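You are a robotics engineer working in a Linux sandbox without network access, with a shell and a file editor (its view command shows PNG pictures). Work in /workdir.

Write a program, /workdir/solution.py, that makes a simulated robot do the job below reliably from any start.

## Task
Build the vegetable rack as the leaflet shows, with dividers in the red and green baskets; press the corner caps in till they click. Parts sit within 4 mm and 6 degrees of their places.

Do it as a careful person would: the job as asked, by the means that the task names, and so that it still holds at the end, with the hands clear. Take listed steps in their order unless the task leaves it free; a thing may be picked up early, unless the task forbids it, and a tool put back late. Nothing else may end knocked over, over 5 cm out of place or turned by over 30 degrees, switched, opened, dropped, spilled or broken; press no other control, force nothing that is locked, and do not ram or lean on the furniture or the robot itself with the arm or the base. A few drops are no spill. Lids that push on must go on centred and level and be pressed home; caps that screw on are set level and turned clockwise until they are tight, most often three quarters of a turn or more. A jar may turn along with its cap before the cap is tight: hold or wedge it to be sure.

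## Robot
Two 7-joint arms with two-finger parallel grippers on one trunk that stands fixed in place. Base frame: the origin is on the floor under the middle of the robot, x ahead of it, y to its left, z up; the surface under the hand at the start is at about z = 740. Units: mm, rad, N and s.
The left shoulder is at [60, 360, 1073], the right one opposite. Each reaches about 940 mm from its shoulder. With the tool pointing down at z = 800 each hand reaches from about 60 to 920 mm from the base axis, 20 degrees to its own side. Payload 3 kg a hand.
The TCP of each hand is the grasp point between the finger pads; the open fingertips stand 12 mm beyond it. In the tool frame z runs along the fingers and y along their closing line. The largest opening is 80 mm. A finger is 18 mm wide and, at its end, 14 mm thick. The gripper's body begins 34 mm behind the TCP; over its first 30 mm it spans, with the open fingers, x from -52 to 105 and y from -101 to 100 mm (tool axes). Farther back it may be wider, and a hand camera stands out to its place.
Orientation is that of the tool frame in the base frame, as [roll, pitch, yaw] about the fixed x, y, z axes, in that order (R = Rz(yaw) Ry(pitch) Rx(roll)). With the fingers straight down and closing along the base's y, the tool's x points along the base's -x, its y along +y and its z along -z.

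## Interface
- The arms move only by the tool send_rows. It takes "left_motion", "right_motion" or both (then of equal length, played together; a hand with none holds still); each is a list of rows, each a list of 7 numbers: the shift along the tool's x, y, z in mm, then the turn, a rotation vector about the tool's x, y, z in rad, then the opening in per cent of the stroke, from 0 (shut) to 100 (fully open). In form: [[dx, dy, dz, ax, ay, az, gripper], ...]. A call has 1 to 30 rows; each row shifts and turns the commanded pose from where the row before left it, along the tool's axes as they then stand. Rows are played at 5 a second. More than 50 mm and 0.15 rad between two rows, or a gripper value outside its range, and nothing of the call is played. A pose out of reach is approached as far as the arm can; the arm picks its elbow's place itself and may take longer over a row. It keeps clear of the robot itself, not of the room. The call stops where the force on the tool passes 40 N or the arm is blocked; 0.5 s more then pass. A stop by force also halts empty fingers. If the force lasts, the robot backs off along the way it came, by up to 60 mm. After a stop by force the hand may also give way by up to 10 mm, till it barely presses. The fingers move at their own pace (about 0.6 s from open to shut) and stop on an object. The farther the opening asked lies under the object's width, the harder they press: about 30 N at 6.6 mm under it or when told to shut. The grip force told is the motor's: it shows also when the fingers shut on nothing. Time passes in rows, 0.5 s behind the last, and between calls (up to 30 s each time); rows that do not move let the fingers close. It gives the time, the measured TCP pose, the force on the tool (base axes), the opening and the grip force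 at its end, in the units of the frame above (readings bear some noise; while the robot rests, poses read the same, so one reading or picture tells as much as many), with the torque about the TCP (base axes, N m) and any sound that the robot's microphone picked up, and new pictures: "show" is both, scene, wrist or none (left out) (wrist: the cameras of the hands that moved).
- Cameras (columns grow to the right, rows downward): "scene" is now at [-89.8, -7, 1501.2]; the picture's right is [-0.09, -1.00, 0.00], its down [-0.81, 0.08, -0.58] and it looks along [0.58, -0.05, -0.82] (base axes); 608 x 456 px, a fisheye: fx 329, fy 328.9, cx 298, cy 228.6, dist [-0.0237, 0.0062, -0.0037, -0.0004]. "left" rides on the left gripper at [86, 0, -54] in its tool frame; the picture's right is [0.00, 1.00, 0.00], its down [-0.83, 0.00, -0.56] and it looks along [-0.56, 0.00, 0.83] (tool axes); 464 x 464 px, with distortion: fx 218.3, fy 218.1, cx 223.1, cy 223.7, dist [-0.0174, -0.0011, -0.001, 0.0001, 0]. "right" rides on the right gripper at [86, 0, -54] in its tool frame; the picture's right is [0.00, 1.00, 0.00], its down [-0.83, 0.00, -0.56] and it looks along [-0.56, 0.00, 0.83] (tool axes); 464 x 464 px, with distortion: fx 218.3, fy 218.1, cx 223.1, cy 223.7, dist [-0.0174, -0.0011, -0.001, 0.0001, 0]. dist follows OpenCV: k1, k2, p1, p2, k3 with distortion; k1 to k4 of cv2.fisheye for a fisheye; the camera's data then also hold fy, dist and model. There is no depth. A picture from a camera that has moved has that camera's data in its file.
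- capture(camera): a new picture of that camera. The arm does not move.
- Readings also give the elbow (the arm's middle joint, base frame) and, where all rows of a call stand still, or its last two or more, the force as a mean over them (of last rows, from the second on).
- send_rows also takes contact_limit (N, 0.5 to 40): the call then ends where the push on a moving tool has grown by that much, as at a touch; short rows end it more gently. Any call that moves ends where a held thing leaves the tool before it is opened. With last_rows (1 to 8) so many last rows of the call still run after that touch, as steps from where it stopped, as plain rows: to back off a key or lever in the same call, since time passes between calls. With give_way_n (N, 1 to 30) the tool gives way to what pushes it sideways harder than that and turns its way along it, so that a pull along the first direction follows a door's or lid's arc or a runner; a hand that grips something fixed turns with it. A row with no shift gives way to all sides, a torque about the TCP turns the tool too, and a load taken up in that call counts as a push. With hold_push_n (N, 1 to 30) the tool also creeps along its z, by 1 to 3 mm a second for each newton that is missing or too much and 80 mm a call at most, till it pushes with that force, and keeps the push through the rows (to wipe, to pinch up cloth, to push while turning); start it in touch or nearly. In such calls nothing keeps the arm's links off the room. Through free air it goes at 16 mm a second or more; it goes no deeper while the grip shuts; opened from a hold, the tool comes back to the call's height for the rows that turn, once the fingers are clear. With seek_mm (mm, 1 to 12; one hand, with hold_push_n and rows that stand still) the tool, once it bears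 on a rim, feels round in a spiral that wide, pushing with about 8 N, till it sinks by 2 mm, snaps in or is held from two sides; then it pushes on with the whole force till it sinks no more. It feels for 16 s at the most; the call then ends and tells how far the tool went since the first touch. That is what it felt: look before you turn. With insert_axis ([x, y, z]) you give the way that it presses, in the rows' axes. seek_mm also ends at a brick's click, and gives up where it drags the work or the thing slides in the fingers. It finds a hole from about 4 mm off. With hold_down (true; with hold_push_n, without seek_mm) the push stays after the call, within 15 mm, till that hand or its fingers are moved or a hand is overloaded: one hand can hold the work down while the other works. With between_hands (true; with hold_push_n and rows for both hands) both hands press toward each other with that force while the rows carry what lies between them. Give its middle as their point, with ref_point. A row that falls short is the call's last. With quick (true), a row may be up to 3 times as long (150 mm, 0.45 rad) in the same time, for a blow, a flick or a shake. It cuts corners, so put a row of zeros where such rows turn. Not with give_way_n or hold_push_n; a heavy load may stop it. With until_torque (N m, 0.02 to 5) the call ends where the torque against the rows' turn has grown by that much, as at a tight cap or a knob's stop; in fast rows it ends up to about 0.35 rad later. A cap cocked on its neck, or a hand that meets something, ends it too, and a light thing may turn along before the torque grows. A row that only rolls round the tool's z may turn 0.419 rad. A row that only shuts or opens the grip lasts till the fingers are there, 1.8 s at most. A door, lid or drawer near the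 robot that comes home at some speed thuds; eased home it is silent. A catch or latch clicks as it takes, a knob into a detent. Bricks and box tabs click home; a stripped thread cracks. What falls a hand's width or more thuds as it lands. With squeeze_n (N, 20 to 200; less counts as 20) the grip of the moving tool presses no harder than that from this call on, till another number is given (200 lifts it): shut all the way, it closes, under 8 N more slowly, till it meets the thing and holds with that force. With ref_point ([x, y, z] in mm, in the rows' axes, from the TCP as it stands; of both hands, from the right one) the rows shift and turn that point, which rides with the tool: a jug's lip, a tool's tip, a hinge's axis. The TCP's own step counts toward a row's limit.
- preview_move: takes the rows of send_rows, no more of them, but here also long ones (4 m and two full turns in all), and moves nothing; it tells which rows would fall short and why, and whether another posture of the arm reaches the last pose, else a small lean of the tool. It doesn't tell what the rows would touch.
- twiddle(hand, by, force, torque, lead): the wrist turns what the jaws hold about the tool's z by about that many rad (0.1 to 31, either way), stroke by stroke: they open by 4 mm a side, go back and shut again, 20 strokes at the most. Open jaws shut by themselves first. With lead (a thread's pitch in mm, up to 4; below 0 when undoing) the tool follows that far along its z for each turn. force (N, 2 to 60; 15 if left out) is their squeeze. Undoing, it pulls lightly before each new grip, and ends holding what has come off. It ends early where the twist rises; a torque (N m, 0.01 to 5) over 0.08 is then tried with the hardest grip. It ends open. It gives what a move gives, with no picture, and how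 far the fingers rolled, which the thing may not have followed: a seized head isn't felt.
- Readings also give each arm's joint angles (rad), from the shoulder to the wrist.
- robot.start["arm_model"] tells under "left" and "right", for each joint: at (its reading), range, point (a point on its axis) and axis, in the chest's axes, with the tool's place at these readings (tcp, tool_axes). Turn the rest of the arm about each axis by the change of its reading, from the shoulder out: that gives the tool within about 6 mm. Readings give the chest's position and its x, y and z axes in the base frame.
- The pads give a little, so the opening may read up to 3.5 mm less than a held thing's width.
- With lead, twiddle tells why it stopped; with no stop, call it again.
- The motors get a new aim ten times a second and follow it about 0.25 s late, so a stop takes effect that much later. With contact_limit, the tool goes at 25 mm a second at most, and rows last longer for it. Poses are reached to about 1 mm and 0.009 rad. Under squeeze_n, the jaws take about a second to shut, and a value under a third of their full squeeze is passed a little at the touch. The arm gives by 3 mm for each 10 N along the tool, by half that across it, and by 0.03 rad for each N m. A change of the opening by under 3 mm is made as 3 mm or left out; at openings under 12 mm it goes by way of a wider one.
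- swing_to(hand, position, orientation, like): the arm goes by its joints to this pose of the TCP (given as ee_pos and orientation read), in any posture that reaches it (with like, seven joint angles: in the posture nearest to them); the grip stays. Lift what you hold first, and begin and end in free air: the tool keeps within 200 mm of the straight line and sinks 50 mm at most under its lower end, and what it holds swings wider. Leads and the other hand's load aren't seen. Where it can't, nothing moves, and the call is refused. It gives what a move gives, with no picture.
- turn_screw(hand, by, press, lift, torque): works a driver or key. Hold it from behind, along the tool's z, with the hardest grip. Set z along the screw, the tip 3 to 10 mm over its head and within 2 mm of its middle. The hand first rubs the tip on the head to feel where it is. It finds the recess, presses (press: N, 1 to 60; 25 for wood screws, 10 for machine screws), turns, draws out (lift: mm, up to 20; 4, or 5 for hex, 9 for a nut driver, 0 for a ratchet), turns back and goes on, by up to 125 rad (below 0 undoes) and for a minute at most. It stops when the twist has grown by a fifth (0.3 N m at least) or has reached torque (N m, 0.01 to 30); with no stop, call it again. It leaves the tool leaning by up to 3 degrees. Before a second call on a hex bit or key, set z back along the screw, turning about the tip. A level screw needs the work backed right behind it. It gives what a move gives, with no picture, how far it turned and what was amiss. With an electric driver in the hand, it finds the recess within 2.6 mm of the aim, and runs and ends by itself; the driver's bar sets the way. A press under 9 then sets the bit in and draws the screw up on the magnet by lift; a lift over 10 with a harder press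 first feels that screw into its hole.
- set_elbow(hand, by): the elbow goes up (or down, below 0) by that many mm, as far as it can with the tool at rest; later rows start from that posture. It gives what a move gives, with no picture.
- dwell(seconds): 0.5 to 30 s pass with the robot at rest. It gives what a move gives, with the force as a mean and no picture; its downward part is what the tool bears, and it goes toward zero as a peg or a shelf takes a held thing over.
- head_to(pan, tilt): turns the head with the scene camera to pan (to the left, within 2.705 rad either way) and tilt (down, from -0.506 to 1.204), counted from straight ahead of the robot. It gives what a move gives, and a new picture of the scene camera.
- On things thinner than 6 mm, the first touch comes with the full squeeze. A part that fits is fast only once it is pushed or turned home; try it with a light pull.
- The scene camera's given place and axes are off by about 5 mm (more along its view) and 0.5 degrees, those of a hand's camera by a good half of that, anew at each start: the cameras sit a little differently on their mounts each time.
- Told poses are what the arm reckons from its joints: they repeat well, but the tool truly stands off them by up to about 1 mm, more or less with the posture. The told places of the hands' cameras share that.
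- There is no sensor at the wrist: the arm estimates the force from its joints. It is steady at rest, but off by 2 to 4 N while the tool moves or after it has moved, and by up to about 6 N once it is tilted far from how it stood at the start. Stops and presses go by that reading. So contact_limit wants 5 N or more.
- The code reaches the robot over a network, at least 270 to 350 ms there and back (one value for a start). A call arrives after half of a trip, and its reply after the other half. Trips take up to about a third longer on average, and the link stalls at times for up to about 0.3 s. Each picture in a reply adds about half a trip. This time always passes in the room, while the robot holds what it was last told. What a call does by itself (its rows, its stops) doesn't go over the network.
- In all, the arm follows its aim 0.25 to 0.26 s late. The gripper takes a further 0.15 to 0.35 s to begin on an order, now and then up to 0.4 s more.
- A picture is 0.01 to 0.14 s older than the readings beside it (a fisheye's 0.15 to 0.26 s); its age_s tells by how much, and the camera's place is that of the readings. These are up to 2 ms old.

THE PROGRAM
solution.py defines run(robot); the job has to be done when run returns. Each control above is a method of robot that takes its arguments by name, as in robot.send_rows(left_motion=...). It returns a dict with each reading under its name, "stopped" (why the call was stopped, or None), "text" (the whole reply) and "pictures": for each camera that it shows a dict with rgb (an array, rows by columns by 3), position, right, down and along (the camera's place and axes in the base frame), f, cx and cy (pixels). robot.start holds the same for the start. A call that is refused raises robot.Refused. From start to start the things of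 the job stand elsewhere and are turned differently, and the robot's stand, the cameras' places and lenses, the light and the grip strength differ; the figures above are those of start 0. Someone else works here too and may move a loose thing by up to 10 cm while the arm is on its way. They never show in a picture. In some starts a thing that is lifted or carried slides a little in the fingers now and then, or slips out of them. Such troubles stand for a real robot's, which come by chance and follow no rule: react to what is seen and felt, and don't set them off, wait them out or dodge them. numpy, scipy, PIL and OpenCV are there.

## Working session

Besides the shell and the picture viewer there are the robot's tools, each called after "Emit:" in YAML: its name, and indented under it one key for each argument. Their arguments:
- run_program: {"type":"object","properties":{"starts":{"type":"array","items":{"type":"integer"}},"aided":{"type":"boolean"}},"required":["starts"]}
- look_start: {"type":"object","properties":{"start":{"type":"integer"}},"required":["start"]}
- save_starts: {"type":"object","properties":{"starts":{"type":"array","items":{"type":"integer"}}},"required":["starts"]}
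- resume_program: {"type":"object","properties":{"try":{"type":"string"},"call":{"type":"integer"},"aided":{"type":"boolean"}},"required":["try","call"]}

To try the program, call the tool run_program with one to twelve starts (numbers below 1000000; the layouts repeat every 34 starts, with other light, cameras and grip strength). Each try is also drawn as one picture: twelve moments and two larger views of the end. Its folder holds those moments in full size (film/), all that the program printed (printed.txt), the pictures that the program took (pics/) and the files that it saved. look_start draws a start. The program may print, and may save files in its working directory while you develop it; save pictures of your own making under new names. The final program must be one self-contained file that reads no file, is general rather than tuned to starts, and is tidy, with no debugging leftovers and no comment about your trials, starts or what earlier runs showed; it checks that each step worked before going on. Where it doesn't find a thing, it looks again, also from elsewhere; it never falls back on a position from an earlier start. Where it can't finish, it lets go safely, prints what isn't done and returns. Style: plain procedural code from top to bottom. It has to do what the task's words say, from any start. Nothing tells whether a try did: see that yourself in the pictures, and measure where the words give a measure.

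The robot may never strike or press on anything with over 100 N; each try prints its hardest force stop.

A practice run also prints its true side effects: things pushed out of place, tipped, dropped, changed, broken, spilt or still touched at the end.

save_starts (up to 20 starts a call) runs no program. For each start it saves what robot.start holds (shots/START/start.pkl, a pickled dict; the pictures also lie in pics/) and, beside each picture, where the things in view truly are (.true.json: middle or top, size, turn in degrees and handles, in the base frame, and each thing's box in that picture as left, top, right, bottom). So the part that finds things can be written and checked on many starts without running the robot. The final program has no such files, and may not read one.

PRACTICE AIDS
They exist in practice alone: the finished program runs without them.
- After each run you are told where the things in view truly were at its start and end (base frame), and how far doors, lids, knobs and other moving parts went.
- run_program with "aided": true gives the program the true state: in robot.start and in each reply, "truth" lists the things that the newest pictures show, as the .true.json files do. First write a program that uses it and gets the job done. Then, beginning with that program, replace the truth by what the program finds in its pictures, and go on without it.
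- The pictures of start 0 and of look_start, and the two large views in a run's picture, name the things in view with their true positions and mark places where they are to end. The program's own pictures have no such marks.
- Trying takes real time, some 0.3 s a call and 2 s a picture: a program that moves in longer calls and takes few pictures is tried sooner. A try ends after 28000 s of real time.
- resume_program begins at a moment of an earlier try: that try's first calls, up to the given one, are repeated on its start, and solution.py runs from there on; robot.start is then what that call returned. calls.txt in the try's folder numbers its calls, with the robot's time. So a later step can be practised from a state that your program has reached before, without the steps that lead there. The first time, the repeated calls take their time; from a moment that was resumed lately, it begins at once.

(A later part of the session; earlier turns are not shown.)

```bash
cd /workdir/dev; ls; wc -l a_shapes.py b_vision.py c_arms.py d_survey.py e_plan.py f_job.py z_debug.py; ./nl.sh 042_start355 80 220
```

```text
a_shapes.py
all17.sh
b.sh
b_vision.py
bd.sh
c_arms.py
cam.py
d_survey.py
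e1.py
e2.py
e3.py
e4.py
e5.py
e_plan.py
ed.py
f_job.py
final.py
fk.py
fkdata.pkl
lg.sh
lib0.py
lib1.py
mc.py
mk.sh
mont.py
mounts.pkl
nl.sh
o1.txt
o2.txt
old
old1
slips.py
sm.py
t1.py
t10.py
t11.py
t12.py
t13.py
t14.py
t15.py
t16.py
t17.py
t18.py
t19.py
t2.py
t20.py
t21.py
t22.py
t23.py
t24.py
t25.py
t26.py
t27.py
t28.py
t29.py
t3.py
t30.py
t31.py
t32.py
t33.py
t34.py
t35.py
t36.py
t37.py
t38.py
t39.py
t4.py
t40.py
t41.py
t42.py
t43.py
t44.py
t45.py
t46.py
t47.py
t48.py
t49.py
t5.py
t50.py
t51.py
t52.py
t53.py
t54.py
t55.py
t56.py
t57.py
t58.py
t59.py
t6.py
t60.py
t61.py
t62.py
t63.py
t64.py
t65.py
t66.py
t67.py
t68.py
t69.py
t7.py
t70.py
t8.py
t9.py
tl.py
tp.py
y_drop.py
y_res.py
y_seek.py
y_tmp.py
z_debug.py
  222 a_shapes.py
  370 b_vision.py
  265 c_arms.py
  208 d_survey.py
  186 e_plan.py
  484 f_job.py
   36 z_debug.py
 1771 total
350:DOWN divider False True -0.2
355:HOME divider 0.96 [ 0.21 -0.85 -0.17] [ 0. -0. 0.] | err [-0.28 -0.4 -0.17] tilt 0/0
356:PLAN divider right 5.9 [499.8 44.87 780.08] [ 669.58 6.05 1012. ] [ 0.75 0. -0. 0.54 0. -0. ] [0. 0. 7.]
359:PRE divider 0.87 [-2.77 0.27 -0.14] | err [-2.96 0.14 -0.06] tilt 0/0
364:HELD divider 0.93 [-1.07 -0.42 -2.38] [-0. -0. 0.] | err [-2.25 -0.5 3.08] tilt 0/0
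365:RACK green 0.89 [ 0.18 -0.04 -1.32] 0.001 | err [-0.31 -0.26 -1.32] tilt 0/0
368:DOWN divider False True 3.0
370:PUSH 3.0 0
375:HOME divider 0.95 [ 1.12 0.4 -2.27] [-0. -0. -0.] | err [-1.14 0.42 -2.27] tilt 0/0
376:PLAN cap left inf [772.29 118.51 756.75] [ 727.68 -133.31 1030. ] [-3.55 0.29 -0.05 2.21 1.21 0.89] [-1.99 0. 11.83]
377:PLAN cap left inf [772.29 118.51 756.75] [ 499.72 -280.29 763. ] [-3.55 0.29 -0.05 0.96 0.34 -0.24] [-1.99 0. 11.83]
378:PLAN cap left inf [772.29 118.51 756.75] [ 420. -30.29 1020. ] [-3.22 0.61 1.59 -2.69 1.41 0.68] [ 0. 0. -14.]
379:PLAN cap right 0.6 [421.97 155.36 763.97] [ 611.68 -133.27 1030. ] [-0.61 0. -0. -1.7 0. -0. ] [-0. -0. 14.]
382:PRE cap 0.82 [-1.14 -1.31 -0.4 ] | err [-1.17 -0.95 0.07] tilt 0/0
387:HELD cap 0.91 [-2.56 0.72 0.04] [ 0. 0.02 -0. ] | err [-1.08 0.83 -0.93] tilt 1/1
388:RACK green 0.84 [ 0.52 0.43 -0.82] -0.003 | err [-0.77 0.14 -0.82] tilt 0/0
391:DOWN cap False True -1.1
393:PUSH -1.2 1
397:HOME cap 0.85 [ 0.24 -0. -1.38] [-0. -0. 0.] | err [-0.9 0.47 -1.88] tilt 0/0
398:PLAN cap left inf [772.29 118.51 756.75] [ 727.88 -133.06 1030. ] [-3.55 0.29 -0.05 2.21 1.21 0.89] [-1.99 0. 11.83]
399:PLAN cap left inf [772.29 118.51 756.75] [ 500.24 -279.85 763. ] [-3.55 0.29 -0.05 0.96 0.34 -0.24] [-1.99 0. 11.83]
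400:PLAN cap left inf [772.29 118.51 756.75] [ 420. -29.85 1020. ] [-3.22 0.61 1.59 -2.69 1.42 0.68] [ 0. 0. -14.]
401:PLAN cap right 13.0 [ 456.28 -298.94 764.05] [ 727.88 -133.06 1030. ] [-1.68 -0. 0. -0.45 0. -0. ] [ 0. -0. 14.]
404:PRE cap 0.85 [ 0.03 -0.73 -0.14] | err [-0.68 -0.67 0.41] tilt 0/0
409:HELD cap 0.88 [-1.2 0.54 3.97] [-0. 0.01 -0. ] | err [-0.28 0.65 -1.57] tilt 0/1
410:RACK green 0.86 [ 0.03 -0.37 -0.71] 0.004 | err [-0.73 -0.24 -0.71] tilt 0/0
413:DOWN cap False True -1.8
415:PUSH -2.0 2
419:HOME cap 0.9 [ 0.34 0.28 -1.04] [-0. 0. -0.] | err [-0.28 -0.37 -1.55] tilt 0/0
420:PLAN cap left inf [772.29 118.51 756.75] [ 728.25 72.79 1030. ] [-3.55 0.29 -0.05 1.98 1.38 0.6 ] [-1.99 0. 11.83]
421:PLAN cap left inf [772.29 118.51 756.75] [ 500.27 -280.23 763. ] [-3.55 0.29 -0.05 0.96 0.34 -0.24] [-1.99 0. 11.83]
422:PLAN cap left inf [772.29 118.51 756.75] [ 420. -30.23 1020. ] [-3.22 0.61 1.59 -2.69 1.41 0.68] [ 0. 0. -14.]
423:PLAN cap right 22.3 [ 461.45 -385.74 763.79] [ 612.25 72.76 1030. ] [-0.33 0. 0. -0.38 0. -0. ] [-0. -0. 14.]
426:PRE cap 0.79 [-0.21 -0.76 -0.08] | err [-151.75 -253.5 -266.79] tilt 0/0
431:HELD cap 0.92 [-0.69 1.36 -0.2 ] [0. 0.02 0. ] | err [ -1.41 205.83 58.5 ] tilt 1/0
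432:RACK green 0.85 [-0.09 -0.11 -1.16] -0.003 | err [-0.85 -0.36 -1.16] tilt 0/0
435:DOWN cap False True -0.7
437:PUSH -0.9 3
441:HOME cap 0.89 [ 0.84 -0.44 -1.6 ] [-0. 0. 0.] | err [ 0.32 206.08 -2.1 ] tilt 0/0
442:PLAN cap left inf [772.29 118.51 756.75] [ 728.41 72.53 1030. ] [-3.55 0.29 -0.05 1.98 1.38 0.59] [-1.99 0. 11.83]
443:PLAN cap left inf [772.29 118.51 756.75] [ 500.18 -385.34 763. ] [-3.55 0.29 -0.05 1.03 0.36 -0.22] [-1.99 0. 11.83]
444:PLAN cap left inf [772.29 118.51 756.75] [ 420. -30.34 1020. ] [-3.22 0.61 1.59 -2.69 1.41 0.68] [ 0. 0. -14.]
445:PLAN cap left inf [772.29 118.51 756.75] [ 728.41 72.53 1030. ] [-3.55 0.29 -0.05 1.98 1.38 0.59] [-1.99 0. 11.83]
446:PLAN cap left inf [772.29 118.51 756.75] [ 728.41 72.53 1030. ] [-3.55 0.29 -0.05 1.98 1.38 0.59] [-1.99 0. 11.83]
447:PLAN cap left inf [772.29 118.51 756.75] [ 500.18 -385.34 763. ] [-3.55 0.29 -0.05 1.03 0.36 -0.22] [-1.99 0. 11.83]
448:PLAN cap left inf [772.29 118.51 756.75] [ 420. -30.34 1020. ] [-3.22 0.61 1.59 -2.69 1.41 0.68] [ 0. 0. -14.]
455:NOTE rack 0.68 [ 0.3 -0.25 -0.89] | err [-1.55 0.41 -0.89] tilt 0/0
464:NOTE search cap [772.29 118.51 752. ] [0.76, [769.41, 121.83, 751.91], 1.0, T, 0.71, [768.03, 122.94, 756.48], -0.54, T, 0.66, [769.12, 120.27, 749.56], 1.0, T]
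471:NOTE search cap [769.41 121.83 751.91] [0.79, [769.42, 121.97, 751.9 ], 1.0, T, 0.68, [768.98, 120.54, 749.97], 1.0, T, 0.67, [768.19, 119.11, 748.85], 0.98, T]
472:NOTE found cap 0.79 [769.42 121.97 751.9 ] 1.0 | err [-0.58 0.97 0.4 ] tilt 0/0
473:PLAN cap left inf [769.42 121.97 751.9 ] [ 728.8 72.23 1030. ] [ 0.32 0.48 -1.42 1.98 1.38 0.59] [-1.99 0. 11.83]
474:PLAN cap left inf [769.42 121.97 751.9 ] [ 500.48 -385.58 763. ] [ 0.32 0.48 -1.42 1.03 0.36 -0.22] [-1.99 0. 11.83]
475:PLAN cap left inf [769.42 121.97 751.9 ] [ 420. -30.58 1020. ] [ 0.84 -1.72 2.63 -2.69 1.41 0.68] [ 0. 0. -14.]
476:PLAN cap left inf [769.42 121.97 751.9 ] [ 728.8 72.23 1030. ] [ 0.32 0.48 -1.42 1.98 1.38 0.59] [-1.99 0. 11.83]
477:PLAN cap left inf [769.42 121.97 751.9 ] [ 728.8 72.23 1030. ] [ 0.32 0.48 -1.42 1.98 1.38 0.59] [-1.99 0. 11.83]
478:PLAN cap left inf [769.42 121.97 751.9 ] [ 500.48 -385.58 763. ] [ 0.32 0.48 -1.42 1.03 0.36 -0.22] [-1.99 0. 11.83]
479:PLAN cap left inf [769.42 121.97 751.9 ] [ 420. -30.58 1020. ] [ 0.84 -1.72 2.63 -2.69 1.41 0.68] [ 0. 0. -14.]
487:NOTE rack 0.68 [ 0.01 -0.1 -0.36] | err [-1.52 0.32 -0.36] tilt 0/0
495:NOTE search cap [769.42 121.97 752. ] [0.8, [769.67, 121.56, 751.96], 1.0, T, 0.75, [770.75, 120.71, 759.94], -0.98, T, 0.75, [771.18, 120.36, 758.78], -0.98, T]
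502:NOTE search cap [769.67 121.56 751.96] [0.75, [769.36, 121.81, 752.06], 1.0, T, 0.68, [767.12, 122.89, 758.03], -0.58, T, 0.67, [767.58, 122.57, 756.92], -0.57, T]
503:NOTE found cap 0.75 [769.36 121.81 752.06] 1.0 | err [-0.64 0.81 0.56] tilt 0/0
504:PLAN cap left inf [769.36 121.81 752.06] [ 728.86 72.1 1030. ] [ 0.32 0.48 -1.42 1.98 1.38 0.59] [-1.99 0. 11.83]
505:PLAN cap left inf [769.36 121.81 752.06] [ 500.49 -385.69 763. ] [ 0.32 0.48 -1.42 1.03 0.36 -0.22] [-1.99 0. 11.83]
506:PLAN cap left inf [769.36 121.81 752.06] [ 420. -30.69 1020. ] [-0.26 0.09 -3.14 -2.69 1.41 0.68] [ 0. 0. -14.]
507:PLAN cap left inf [769.36 121.81 752.06] [ 728.86 72.1 1030. ] [ 0.32 0.48 -1.42 1.98 1.38 0.59] [-1.99 0. 11.83]
508:PLAN cap left inf [769.36 121.81 752.06] [ 728.86 72.1 1030. ] [ 0.32 0.48 -1.42 1.98 1.38 0.59] [-1.99 0. 11.83]
509:PLAN cap left inf [769.36 121.81 752.06] [ 500.49 -385.69 763. ] [ 0.32 0.48 -1.42 1.03 0.36 -0.22] [-1.99 0. 11.83]
510:PLAN cap left inf [769.36 121.81 752.06] [ 420. -30.69 1020. ] [-0.26 0.09 -3.14 -2.69 1.41 0.68] [ 0. 0. -14.]
519:NOTE rack 0.68 [ 0.13 -0.05 -0.31] | err [-1.41 0.25 -0.32] tilt 0/0
528:NOTE search cap [769.36 121.81 752. ] [0.77, [769.36, 121.91, 751.82], 1.0, T, 0.64, [770.53, 120.83, 759.42], -0.98, T, 0.64, [770.51, 120.76, 759.23], -0.99, T]
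535:NOTE search cap [769.36 121.91 751.82] [0.69, [765.53, 121.45, 752.71], 0.0, T, 0.66, [767.01, 122.31, 758.96], -0.65, T, 0.64, [769.31, 119.31, 749.15], 0.99, T]
536:NOTE found cap 0.7 [769.36 121.91 751.82] 1.0 | err [-0.64 0.91 0.32] tilt 0/0
537:PLAN cap left inf [769.36 121.91 751.82] [ 728.99 72.05 1030. ] [ 0.32 0.48 -1.42 1.98 1.38 0.59] [-1.99 0. 11.83]
538:PLAN cap left inf [769.36 121.91 751.82] [ 500.62 -385.74 763. ] [ 0.32 0.48 -1.42 1.03 0.36 -0.22] [-1.99 0. 11.83]
539:PLAN cap left inf [769.36 121.91 751.82] [ 420. -30.74 1020. ] [-0.64 -0.5 -3.1 -2.69 1.41 0.68] [ 0. 0. -14.]
540:PLAN cap left inf [769.36 121.91 751.82] [ 728.99 72.05 1030. ] [ 0.32 0.48 -1.42 1.98 1.38 0.59] [-1.99 0. 11.83]
541:PLAN cap left inf [769.36 121.91 751.82] [ 728.99 72.05 1030. ] [ 0.32 0.48 -1.42 1.98 1.38 0.59] [-1.99 0. 11.83]
542:PLAN cap left inf [769.36 121.91 751.82] [ 500.62 -385.74 763. ] [ 0.32 0.48 -1.42 1.03 0.36 -0.22] [-1.99 0. 11.83]
543:PLAN cap left inf [769.36 121.91 751.82] [ 420. -30.74 1020. ] [-0.64 -0.5 -3.1 -2.69 1.41 0.68] [ 0. 0. -14.]
545:cpu 501.841727938 real 1744.4003825187683
```

```bash
cd /workdir/dev; cat f_job.py
```

```text
# ---------------------------------------------------------------- moving one part

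def holds(cell, plan):
    least, most = plan["how"]["width"]
    return cell["opening"][plan["hand"]] == 0 and least < jaw_width(cell, plan["hand"]) < most


def pick_up(cell, plan):
    """Look closely at the part, and take hold of it where it is now."""
    hand, how, part = plan["hand"], plan["how"], plan["part"]
    kind = part["kind"]
    cell["busy"], cell["opening"][hand] = hand, how["opening"]
    travel(cell, hand, shifted(tool_poses(plan)[0], how["lookout"] * Z))
    for force in (9, 11):
        T, quality = settle([look(cell, hand)], kind, part["pose"], 6, screens(cell, part))
        log("PRE", kind, round(quality, 2), T[:3, 3] - part["pose"][:3, 3], check(kind, T))
        if quality > SURE:
            part["pose"] = T
        elif quality < 0.3 or not part["searched"]:
            raise Hitch(f"the {NAMES[kind]} wasn't seen where it had been")
        plan["origin"], goal = part["pose"], tool_poses(plan)[0]
        follow(cell, hand, [shifted(goal, (how["lookout"] - 10) * Z), goal], 5.0, contact_limit=force)
        if distance(tool_pose(cell, hand), goal) < 4:
            set_jaws(cell, hand, 0)
            break
        log("NOTE touched", distance(tool_pose(cell, hand), goal))
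        follow(cell, hand, [shifted(goal, how["lookout"] * Z)])
    if not holds(cell, plan):
        log("NOTE missed", distance(tool_pose(cell, hand), goal), jaw_width(cell, hand))
        cell["failed"][hand].append(goal)
        raise Hitch(f"the {NAMES[kind]} wasn't gripped")


def take_aim(cell, plan):
    """With the part above its seat: measure how it lies in the hand and where the rack stands."""
    part, base, view = plan["part"], plan["seat"]["base"], look(cell, plan["hand"])
    kind, expected, closing = part["kind"], view["tool"] @ plan["held"], view["tool"][:3, 1]
    if not holds(cell, plan):
        raise Hitch(f"the {NAMES[kind]} slipped out")
    level = unit(np.cross(Z, closing))
    axes, part["pose"], bar = np.column_stack([level, closing, np.cross(level, closing)]), expected, LIKELY
    for slip in plan["how"]["slips"]:
        T, quality = fit([view], kind, expected, slip, (), axes)
        if quality > bar:
            part["pose"] = T
        bar = max(bar, 0.65, quality + 0.15)
        if bar > 0.95:
            break
    log("HELD", kind, round(max(bar - .15, 0), 2), (inverse(view["tool"]) @ part["pose"] - plan["held"])[:3, 3], turn_of(inverse(view["tool"]) @ part["pose"] @ inverse(plan["held"])), check(kind, part["pose"]))
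    plan["held"] = inverse(view["tool"]) @ part["pose"]
    if base["kind"] in BASKETS and kind not in BASKETS:
        T, quality = fit([view], base["kind"], base["pose"], [6, 6, 2, 0.008, 0.008, 0.03], all_but(cell, base))
        log("RACK", base["kind"], round(quality, 2), T[:3, 3] - base["pose"][:3, 3], round(heading(T) - heading(base["pose"]), 3), check(base["kind"], T))
        if quality < 0.5:
            raise Hitch("the rack wasn't seen where it had been")
        shift_rack(cell, base, T)


def tool_over(plan, height):
    """The tool's pose that has the held part this high above its seat."""
    return shifted(seat_pose(plan["seat"]), height * Z) @ plan["turn"] @ inverse(plan["held"])


def height_left(cell, plan):
    return (tool_pose(cell, plan["hand"]) @ plan["held"] - seat_pose(plan["seat"]))[2, 3]


def carry(cell, plan):
    follow(cell, plan["hand"], carrying_way(cell, plan, tool_pose(cell, plan["hand"]), tool_over(plan, 0)))


def feel_for_hole(cell, hand):
    """With the held part resting on its seat's rim: feel round till it sinks in."""
    down = -tool_pose(cell, hand)[2, :3]
    with contextlib.suppress(Hitch):
        play(cell, hand, [[0] * 7] * 5, hold_push_n=9, seek_mm=7, insert_axis=down.tolist())


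def insert(cell, plan):
    """Carry the held part to its seat and push it home.

    If it meets the rim, the hole is felt for; if that fails too, the grip is trusted in place of the picture.
    """
    hand, part, depth, clicks = plan["hand"], plan["part"], plan["how"]["depth"], cell["clicks"]
    carry(cell, plan)
    for feel, trust_grip in ((False, False), (True, False), (True, True), (True, False)):
        aim = tool_over(plan, 0)
        take_aim(cell, plan)
        if distance(aim, tool_over(plan, 0)) > 5:
            follow(cell, hand, [tool_over(plan, depth + 16)])
            take_aim(cell, plan)
        if trust_grip:
            plan["held"] = inverse(plan["grip"])
        follow(cell, hand, [tool_over(plan, max(depth + 12, height_left(cell, plan) * trust_grip))], 15.0)
        touched = follow(cell, hand, [tool_over(plan, -9)], 4.0, contact_limit=8)
        if feel and touched and cell["clicks"] == clicks and height_left(cell, plan) > depth - 7:
            log("NOTE feel", height_left(cell, plan).round(1))
            feel_for_hole(cell, hand)
        left = height_left(cell, plan)
        log("DOWN", part["kind"], feel, touched, left.round(1))
        if cell["clicks"] > clicks or left < depth - 7 and (touched or left > -7):
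            if plan["seat"]["base"]["kind"] and (left > 2.5 or part["kind"] == "cap"):
                lift(cell, hand, -max(left, 0) - 9, 3.0, contact_limit=18)
                log("PUSH", height_left(cell, plan).round(1), cell["clicks"])
            part["pose"] = seat_pose(plan["seat"]) @ plan["turn"]
            return
        lift(cell, hand, max(depth - left, 0) + 16)
    raise Hitch(f"the {NAMES[part['kind']]} won't go in")


def let_go(cell, plan):
    set_jaws(cell, plan["hand"], plan["how"]["opening"])
    lift(cell, plan["hand"], 50)


def press_cap(cell, hand, cap):
    """Press a cap with the tips of the shut fingers until it clicks."""
    clicks, above = cell["clicks"], tool_pose(cell, hand)
    set_jaws(cell, hand, 0)
    follow(cell, hand, [shifted(above, cap["pose"][:3, 3] + 28 * Z - apply(above, 10 * Z))])
    for force in (20, 32):
        if cell["clicks"] == clicks:
            lift(cell, hand, -27, 3.0, contact_limit=force)
            lift(cell, hand, 12)
    follow(cell, hand, [above])
    log("NOTE pressed", cell["clicks"] - clicks)


def look_across(cell, hand, T):
    """A picture of an upright divider's face."""
    poses = np.array([hanging(T[:3, 3] + 75 * Z, heading(T) + side * np.pi / 2) for side in (-1, 1)])
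    return look_from(cell, hand, poses[abs(about_shoulder(hand, poses)[:, 3] + 0.4).argmin()], T[:3, 3])


def sits_home(cell, views, part):
    T, agreement = fit(views, part["kind"], part["pose"], [3, 3, 8, 0.03, 0.03, 0.02], all_but(cell, part))
    off = inverse(part["pose"]) @ T
    log("HOME", part["kind"], round(agreement, 2), off[:3, 3], turn_of(off), check(part["kind"], T))
    enough = 0.75 if part["kind"] == "divider" else 0.5
    return agreement > enough and -5.5 < off[2, 3] < 3.5 and np.hypot(*off[:2, 3]) < 6 and off[2, 2] > np.cos(0.08)


def deliver(cell, plan):
    """Put the held part in its seat, let go, and see that a part of the rack sits as it should."""
    hand, part, seat, clicks = plan["hand"], plan["part"], plan["seat"], cell["clicks"]
    insert(cell, plan)
    let_go(cell, plan)
    if seat["base"]["kind"]:
        if part["kind"] == "cap" and cell["clicks"] == clicks:
            press_cap(cell, hand, part)
        view = look_across(cell, hand, part["pose"]) if part["kind"] == "divider" else look(cell, hand)
        if not (sits_home(cell, [view], part)
                or sits_home(cell, views_round(cell, part["pose"][:3, 3] - 20 * Z), part)):
            raise Hitch(f"the {NAMES[part['kind']]} doesn't sit in its place")
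        part["fitted"] = seat["filled"] = True


def find_again(cell, part, spot):
    """Find the rack and a part that has got away. As that may stand anywhere, the arms keep higher meanwhile."""
    cell["parts"], cell["allowance"] = all_but(cell, part), 10 if part["kind"] == "cap" else 70
    persist(find_rack, cell)
    persist(search, cell, part["kind"], [spot])
    cell["allowance"] = 0


def recover(cell, plan):
    """After a hitch: set down what the hand still holds, and find the rack and the part anew."""
    hand, part = plan["hand"], plan["part"]
    spot = part["pose"][:3, 3]
    if "blocked" in (cell["reading"]["stopped"] or ""):
        cell["failed"][hand] += [tool_poses(plan)[holds(cell, plan)]] * 10
    if holds(cell, plan):
        cell["failed"][hand].append(tool_poses(plan)[1])
        spot = plan["origin"][:3, 3]
        try:
            insert(cell, dict(plan, seat=spot_seat(plan["origin"]), turn=np.eye(4)))
        except Hitch:
            if holds(cell, plan):
                lift(cell, hand, TABLE - tool_pose(cell, hand)[2, 3], 5.0, contact_limit=8)
    if cell["opening"][hand] == 0:
        spot = (tool_pose(cell, hand) @ plan["held"])[:3, 3]
    with contextlib.suppress(Hitch):
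        let_go(cell, plan)
    find_again(cell, part, spot)


def transfer(cell, parts, seats, liking=no_liking):
    """Bring one of the parts into one of the seats. Returns whether there was a way to."""
    plan = choose(cell, parts, seats, liking)
    if plan:
        try:
            pick_up(cell, plan)
            deliver(cell, plan)
        except Hitch as hitch:
            log("HITCH", hitch)
            recover(cell, plan)
            raise
    return bool(plan)


def persist(action, *arguments):
    """Do the action, beginning again after each hitch."""
    for _ in range(14):
        try:
            return action(*arguments)
        except Hitch as hitch:
            print(f"Trying again, as {hitch}.")
    raise Failure("a step keeps going wrong")


# ---------------------------------------------------------------- parts that lie awkwardly

def stands(cell, kind):
    """Free places to stand a part at: for a basket beside the rack, else a holder; a cap also fits a post's ring."""
    if kind in BASKETS:
        rack, heights = parts_of(cell, "red")[0]["pose"], padded(relief(cell, parts_of(cell, kind)[0]), 8)
        poses = [shifted(rack, [x, y, BOARD + BASKET_HEIGHT - RED_RIM])
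                 for x, y in grid((-15, 15), (-330, -270, 270, 330))]
        return [spot_seat(T) for T in poses if heights[map_cells(apply(T, SHAPES[kind]["cloud"]))].max() < BOARD]
    heights, poses = padded(relief(cell), 0), []
    for holder in cell["holders"]:
        top = apply(holder["pose"], HOLDERS[holder["kind"]])
        if heights[map_cells(top)].max() < top[0, 2] + 3:
            if holder["kind"] == kind:
                poses.append(holder["pose"])
            elif (holder["kind"], kind) == ("post", "cap"):
                poses.append(pose([*holder["pose"][:2, 3], RING_TOP]))
    return [spot_seat(T) for T in poses]


def clearings(cell, kind):
    """Open places on the board to lay a post or a cap down at, turned various ways."""
    rack, heights, rests = parts_of(cell, "red")[0]["pose"], padded(relief(cell), 14), RESTS[kind][1]
    poses = [shifted(rest, [*(rack[:2, 3] + spot), BOARD])
             for spot in grid((-170, -85, 0), (-355, -250, 250, 355)) for rest in rests[::len(rests) // 4]]
    return [spot_seat(T) for T in poses if heights[map_cells(apply(T, SHAPES[kind]["cloud"]))].max() < BOARD]


def rate_stops(cell, kind, stops, seats):
    """Note at each place to set a part down at how awkward the way on from there to a seat is."""
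    parts = [dict(kind=kind, pose=seat_pose(stop)) for stop in stops]
    plans = all_plans(cell, parts, seats, no_liking, HANDLING[kind]) if stops else []
    for stop, part in zip(stops, parts):
        stop["onward"] = 10 + min(200, *(plan["cost"] for plan in plans if plan["part"] is part))
    return stops


def way_on(part, seat):
    return seat.get("onward", 0)


def regrip(cell, parts, seats, liking=way_on):
    """Bring a part to a seat or, where that is awkward, stand it down on the way to take a better grip."""
    kind = parts[0]["kind"]
    return transfer(cell, parts, seats + rate_stops(cell, kind, stands(cell, kind), seats), liking)


def lay_open(cell, parts, seats):
    """Lay a fallen part down in the open, where a better grip gets at it."""
    kind = parts[0]["kind"]
    stops = rate_stops(cell, kind, clearings(cell, kind), seats + stands(cell, kind))
    return transfer(cell, parts, [stop for stop in stops if stop["onward"] < 50], way_on)


def hand_over(cell, parts, seats):
    """Pick up a flat divider or an upturned cap, and pass it to the other hand, which takes it to a seat."""
    kind, middle = parts[0]["kind"], parts_of(cell, "red")[0]["pose"][1, 3]
    meetings = [spot_seat(pose([x, middle, z], yaw * Z) @ shown)
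                for x, z, yaw in grid((420, 500), (1020, 1180), span(0.4, 0.4)) for shown in PASSING[kind]["shown"]]
    plan = giving = choose(cell, parts, meetings, how=PASSING[kind])
    if not giving:
        return False
    giver, part, stops = giving["hand"], giving["part"], rate_stops(cell, kind, stands(cell, kind), seats)
    try:
        pick_up(cell, giving)
        carry(cell, giving)
        follow(cell, giver, [tool_over(giving, 0)])
        part["pose"], cell["waiting"] = tool_pose(cell, giver) @ giving["held"], giver
        taking = choose(cell, [part], seats + stops, way_on)
        if not taking:
            raise Hitch(f"the other hand can't take the {kind}")
        pick_up(cell, taking)
        plan = taking
        set_jaws(cell, giver, giving["how"]["opening"])
        follow(cell, giver, [tool_pose(cell, giver) @ pose(-110 * Z)])
        cell["waiting"], plan["origin"] = None, seat_pose([*stops, plan["seat"]][0])
        park(cell, giver)
        deliver(cell, plan)
    except Hitch as hitch:
        log("HITCH", hitch)
        if cell["waiting"] and plan is giving:
            set_jaws(cell, other_hand(giver), 40)
            park(cell, other_hand(giver))
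        cell["waiting"] = None
        recover(cell, plan)
        raise
    return True


def clear_round(cell, parts, seats, bar=np.inf):
    """Move a standing part that keeps the hand from these parts to an empty holder farther off."""
    goals = seats + stands(cell, parts[0]["kind"])
    for other in loose(cell, "divider") + loose(cell, "post") + loose(cell, "cap"):
        apart, without = gap(other["pose"], parts), dict(cell, parts=all_but(cell, other))
        if 0 < apart < 170 and best_plan(without, parts, goals, no_liking, handling(parts))["cost"] < bar:
            stops = [stop for stop in stands(cell, other["kind"]) if gap(seat_pose(stop), parts) > apart + 30]
            if transfer(cell, [other], stops, lambda _, stop: -gap(seat_pose(stop), parts) / 15):
                return True
    return False


def openness(heights, level, enough):
    """A map of how far each spot is from anything that rises above the level."""
    return np.minimum(MAP_CELL * cv2.distanceTransform(np.uint8(heights < level), cv2.DIST_L2, 3), enough)


def pick_cost(cell, part, maps):
    how = handling([part])
    return min(grip_costs(cell, hand, how, part["kind"], part["pose"], maps, how["lookout"]).min() for hand in SIDES)


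def pushes(cell, part):
    """The ways that the part is free to be pushed, each with how far, and a cost for where it ends."""
    rest, cloud = relief(cell, part), apply(part["pose"], SHAPES[part["kind"]]["cloud"])
    floor, rack, maps = cloud[:, 2].min(), parts_of(cell, "red")[0]["pose"][:2, 3], clearances(rest)
    room = openness(rest, floor + 25, 130) + openness(rest, floor + 5, 45)
    for spin in SPINS:
        blocked = rise_needed(rest, cloud + np.arange(10, 90, 10)[:, None, None] * spin[:3, 0]) > 4
        length = 10 * np.append(blocked, True).argmax()
        if length >= 20:
            end = shifted(part["pose"], length * spin[:3, 0])
            overhang = np.maximum(abs(end[:2, 3] - rack + [75, 0]) - [135, 360], 0).sum()
            awkward = min(pick_cost(cell, dict(part, pose=end), maps), 30)
            yield spin, length, awkward + overhang / 2 - room[map_cells(end[:3, 3])] / 3


def sweeps(cell, part):
    """The hands and tool paths that can push the part, with the shift that it gets; the most useful first."""
    kind, middle, rest = part["kind"], part["pose"][:3, 3], relief(cell, part)
    cloud, maps, options = apply(part["pose"], SHAPES[kind]["cloud"]), clearances(relief(cell)), []
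    for (spin, length, outcome), hand in itertools.product(pushes(cell, part), SIDES):
        way = spin[:3, 0]
        rear = pose([*(middle + way * ((cloud - middle) @ way).min())[:2], cloud[:, 2].min()])
        backs = [pose(-back * way) for back in (16, 23, 33)]
        costs = grip_costs(cell, hand, dict(SWEEPING, turns=backs), kind, rear, maps, 0) + outcome
        options += [(cost + z, hand, length * way, rear @ back @ grip)
                    for cost, (back, (grip, z)) in zip(costs.ravel(), itertools.product(backs, SWEEPING["grips"]))
                    if np.isfinite(cost) and z < 0.7 * np.ptp(cloud[:, 2])]
    fingers, body = padded(rest, 0), padded(np.maximum(rest, BOARD), 3)
    for _, hand, shift, start in sorted(options, key=lambda option: option[0]):
        path = np.array([shifted(start, share * (shift + 12 * unit(shift))) for share in np.linspace(0, 1, 8)])
        if max(rise_needed(fingers, carried(path, finger_cloud(0))).max(),
               rise_needed(body, carried(path, HAND_CLOUD)).max()) < 0:
            yield hand, path, shift


def sweep(cell, parts, seats):
    """Push a part that no grip gets at into the open, with the shut fingers."""
    for hand, path, shift in itertools.islice(sweeps(cell, parts[0]), 60):
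        approach = route(cell, hand, tool_pose(cell, hand), shifted(path[0], 35 * Z))
        if falls_short(cell, hand, [*thinned(approach), path[0], path[-1]]):
            continue
        log("NOTE sweep", hand, shift, path[0][:3, 3], path[0][:3, 2])
        make_room(cell, hand)
        cell["opening"][hand] = 0
        cell["failed"][hand].append(path[0])
        follow(cell, hand, approach[1:])
        with contextlib.suppress(Hitch):
            if not follow(cell, hand, [path[0]], 5.0, contact_limit=9):
                follow(cell, hand, [path[-1]], 5.0, contact_limit=9)
            lift(cell, hand, 50)
        find_again(cell, parts[0], parts[0]["pose"][:3, 3] + shift)
        return True
    return False


def boxed_in(cell):
    """The caps that the finished rack would make hard to get at, each with the cost of taking it now and then."""
    heights = cell["fixtures"].copy()
    tower = box_points(box(-116, 116, -71, 71, 0, RACK_TOP - RED_RIM), 3.0)
    add_to_map(heights, apply(parts_of(cell, "red")[0]["pose"], tower))
    maps = [clearances(each) for each in (cell["fixtures"], relief(cell), heights)]
    costs = [(cap, *(pick_cost(cell, cap, margins) for margins in maps)) for cap in loose(cell, "cap")]
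    return [(cap, now, then) for cap, at_best, now, then in costs if then > at_best + 2]


def make_way(cell, last_chance):
    """Move a cap that the rack would box in to the farthest empty ring, once that is easy or can't wait."""
    rack, boxed = parts_of(cell, "red")[0]["pose"], boxed_in(cell)
    rings = [ring for ring in stands(cell, "cap") if distance(seat_pose(ring), rack) > 240]
    caps, bar = [cap for cap, now, then in boxed if now < then], 50 if last_chance else 16
    if last_chance and any(clear_round(cell, [cap], rings, min(costs)) for cap, *costs in boxed if min(costs) > 8):
        make_way(cell, last_chance)
    elif caps and rings and best_plan(cell, caps, rings, no_liking, HANDLING["cap"])["cost"] < bar:
        transfer(cell, caps, rings, lambda cap, ring: -distance(seat_pose(ring), rack) / 15)


# ---------------------------------------------------------------- the leaflet's steps

STEPS = (("divider", "red"), ("post", "red"), ("yellow", "red"), ("post", "yellow"),
         ("green", "yellow"), ("divider", "green"), ("cap", "green"))


def seats_on(basket, kind):
    if kind in BASKETS:
        places = [pose((POST_BODY + BASKET_HEIGHT) * Z)]
    elif kind == "divider":
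        places = [pose([x, 0, DIVIDER_HALF[2] - BASKET_FLOOR], np.pi / 2 * Z) for x in SLOTS]
    else:
        places = [pose([x, y, POST_BODY / 2 if kind == "post" else 0]) for x, y in SOCKETS]
    return [dict(base=basket, local=place, filled=False) for place in places]


def loose(cell, kind):
    return [part for part in parts_of(cell, kind) if not part["fitted"]]


def gap(T, parts, default=0):
    return min([distance(T, part["pose"]) for part in parts], default=default)


def fit_one(cell, kind, seats, caps_matter):
    """Fill one of the seats: with a part that has strayed, else with one that is in a stray's way, else with any.

    Seats next to a stray or a cap that would be boxed in are filled last. Where there is no way, the part is looked
    at anew, and tighter ways are allowed next time, as the hand comes down gently and stops at a touch.
    """
    parts, caps = loose(cell, kind), [cap for cap, *_ in boxed_in(cell)] if caps_matter else []
    strays = [part for part in parts if part["searched"]]
    beside = [part for part in parts if not part["searched"] and gap(part["pose"], strays, np.inf) < 140]

    def liking(part, seat):
        hemmed_in = caps if part["searched"] else caps + strays
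        return way_on(part, seat) or (gap(part["pose"], hemmed_in) - gap(seat_pose(seat), hemmed_in)) / 15

    direct = functools.partial(transfer, liking=liking)
    ways = [direct if kind == "divider" else functools.partial(regrip, liking=liking)]
    ways += [lay_open] * (kind in ("post", "cap")) + [hand_over] * (kind in PASSING)
    options = [*itertools.product(ways, [strays]), (direct, beside), (clear_round, strays), (sweep, strays),
               *itertools.product([direct, *ways, sweep], [parts])]
    if not any(chosen and way(cell, chosen, seats) for way, chosen in options):
        if cell["leeway"] > 8:
            raise Failure(f"no grip gets a {NAMES[kind]} to its place")
        find_again(cell, parts[0], parts[0]["pose"][:3, 3])
        cell["leeway"] += 3
    if not any(seat["filled"] for seat in seats):
        raise Hitch(f"the {NAMES[kind]} needs a new grip")


def do_step(cell, kind, carrier):
    seats, caps_matter = seats_on(parts_of(cell, carrier)[0], kind), (kind, carrier) == ("post", "red")
    while seats:
        if not loose(cell, kind):
            persist(search, cell, kind, [])
        persist(fit_one, cell, kind, seats, caps_matter)
        seats, cell["leeway"] = [seat for seat in seats if not seat["filled"]], 0
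        if caps_matter:
            persist(make_way, cell, len(seats) < 2)


def run(robot):
    cell = dict(robot=robot, reading=robot.start, parts=[], holders=[], clicks=0, busy=None, waiting=None,
                allowance=0, leeway=0, fixtures=np.full(MAP_SIZE, 1020, np.float32),
                opening=dict.fromkeys(SIDES, 80), mounts=dict.fromkeys(SIDES, np.eye(4)),
                failed={hand: [] for hand in SIDES})
    steps = list(STEPS)
    try:
        persist(survey, cell)
        _pickle.dump({k: v for k, v in cell.items() if k in ("mounts", "parts", "holders")} | dict(fixtures=cell["fixtures"].astype(np.int16)), open("survey.pkl", "wb"))
        while steps:
            do_step(cell, *steps[0])
            steps.pop(0)
        print(f"The rack is built; {cell['clicks']} clicks were heard.")
    except (Failure, robot.Refused) as trouble:
        left_over = ", ".join(f"{NAMES[kind]}{'s' * (kind not in BASKETS)} on the {NAMES[carrier]}"
                              for kind, carrier in steps)
        print(f"Stopped, as {trouble}. Not done: {left_over}.")
    for hand in SIDES:
        try:
            park(cell, hand)
        except (Hitch, robot.Refused) as trouble:
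            print(f"The {hand} arm isn't parked, as {trouble}.")
```

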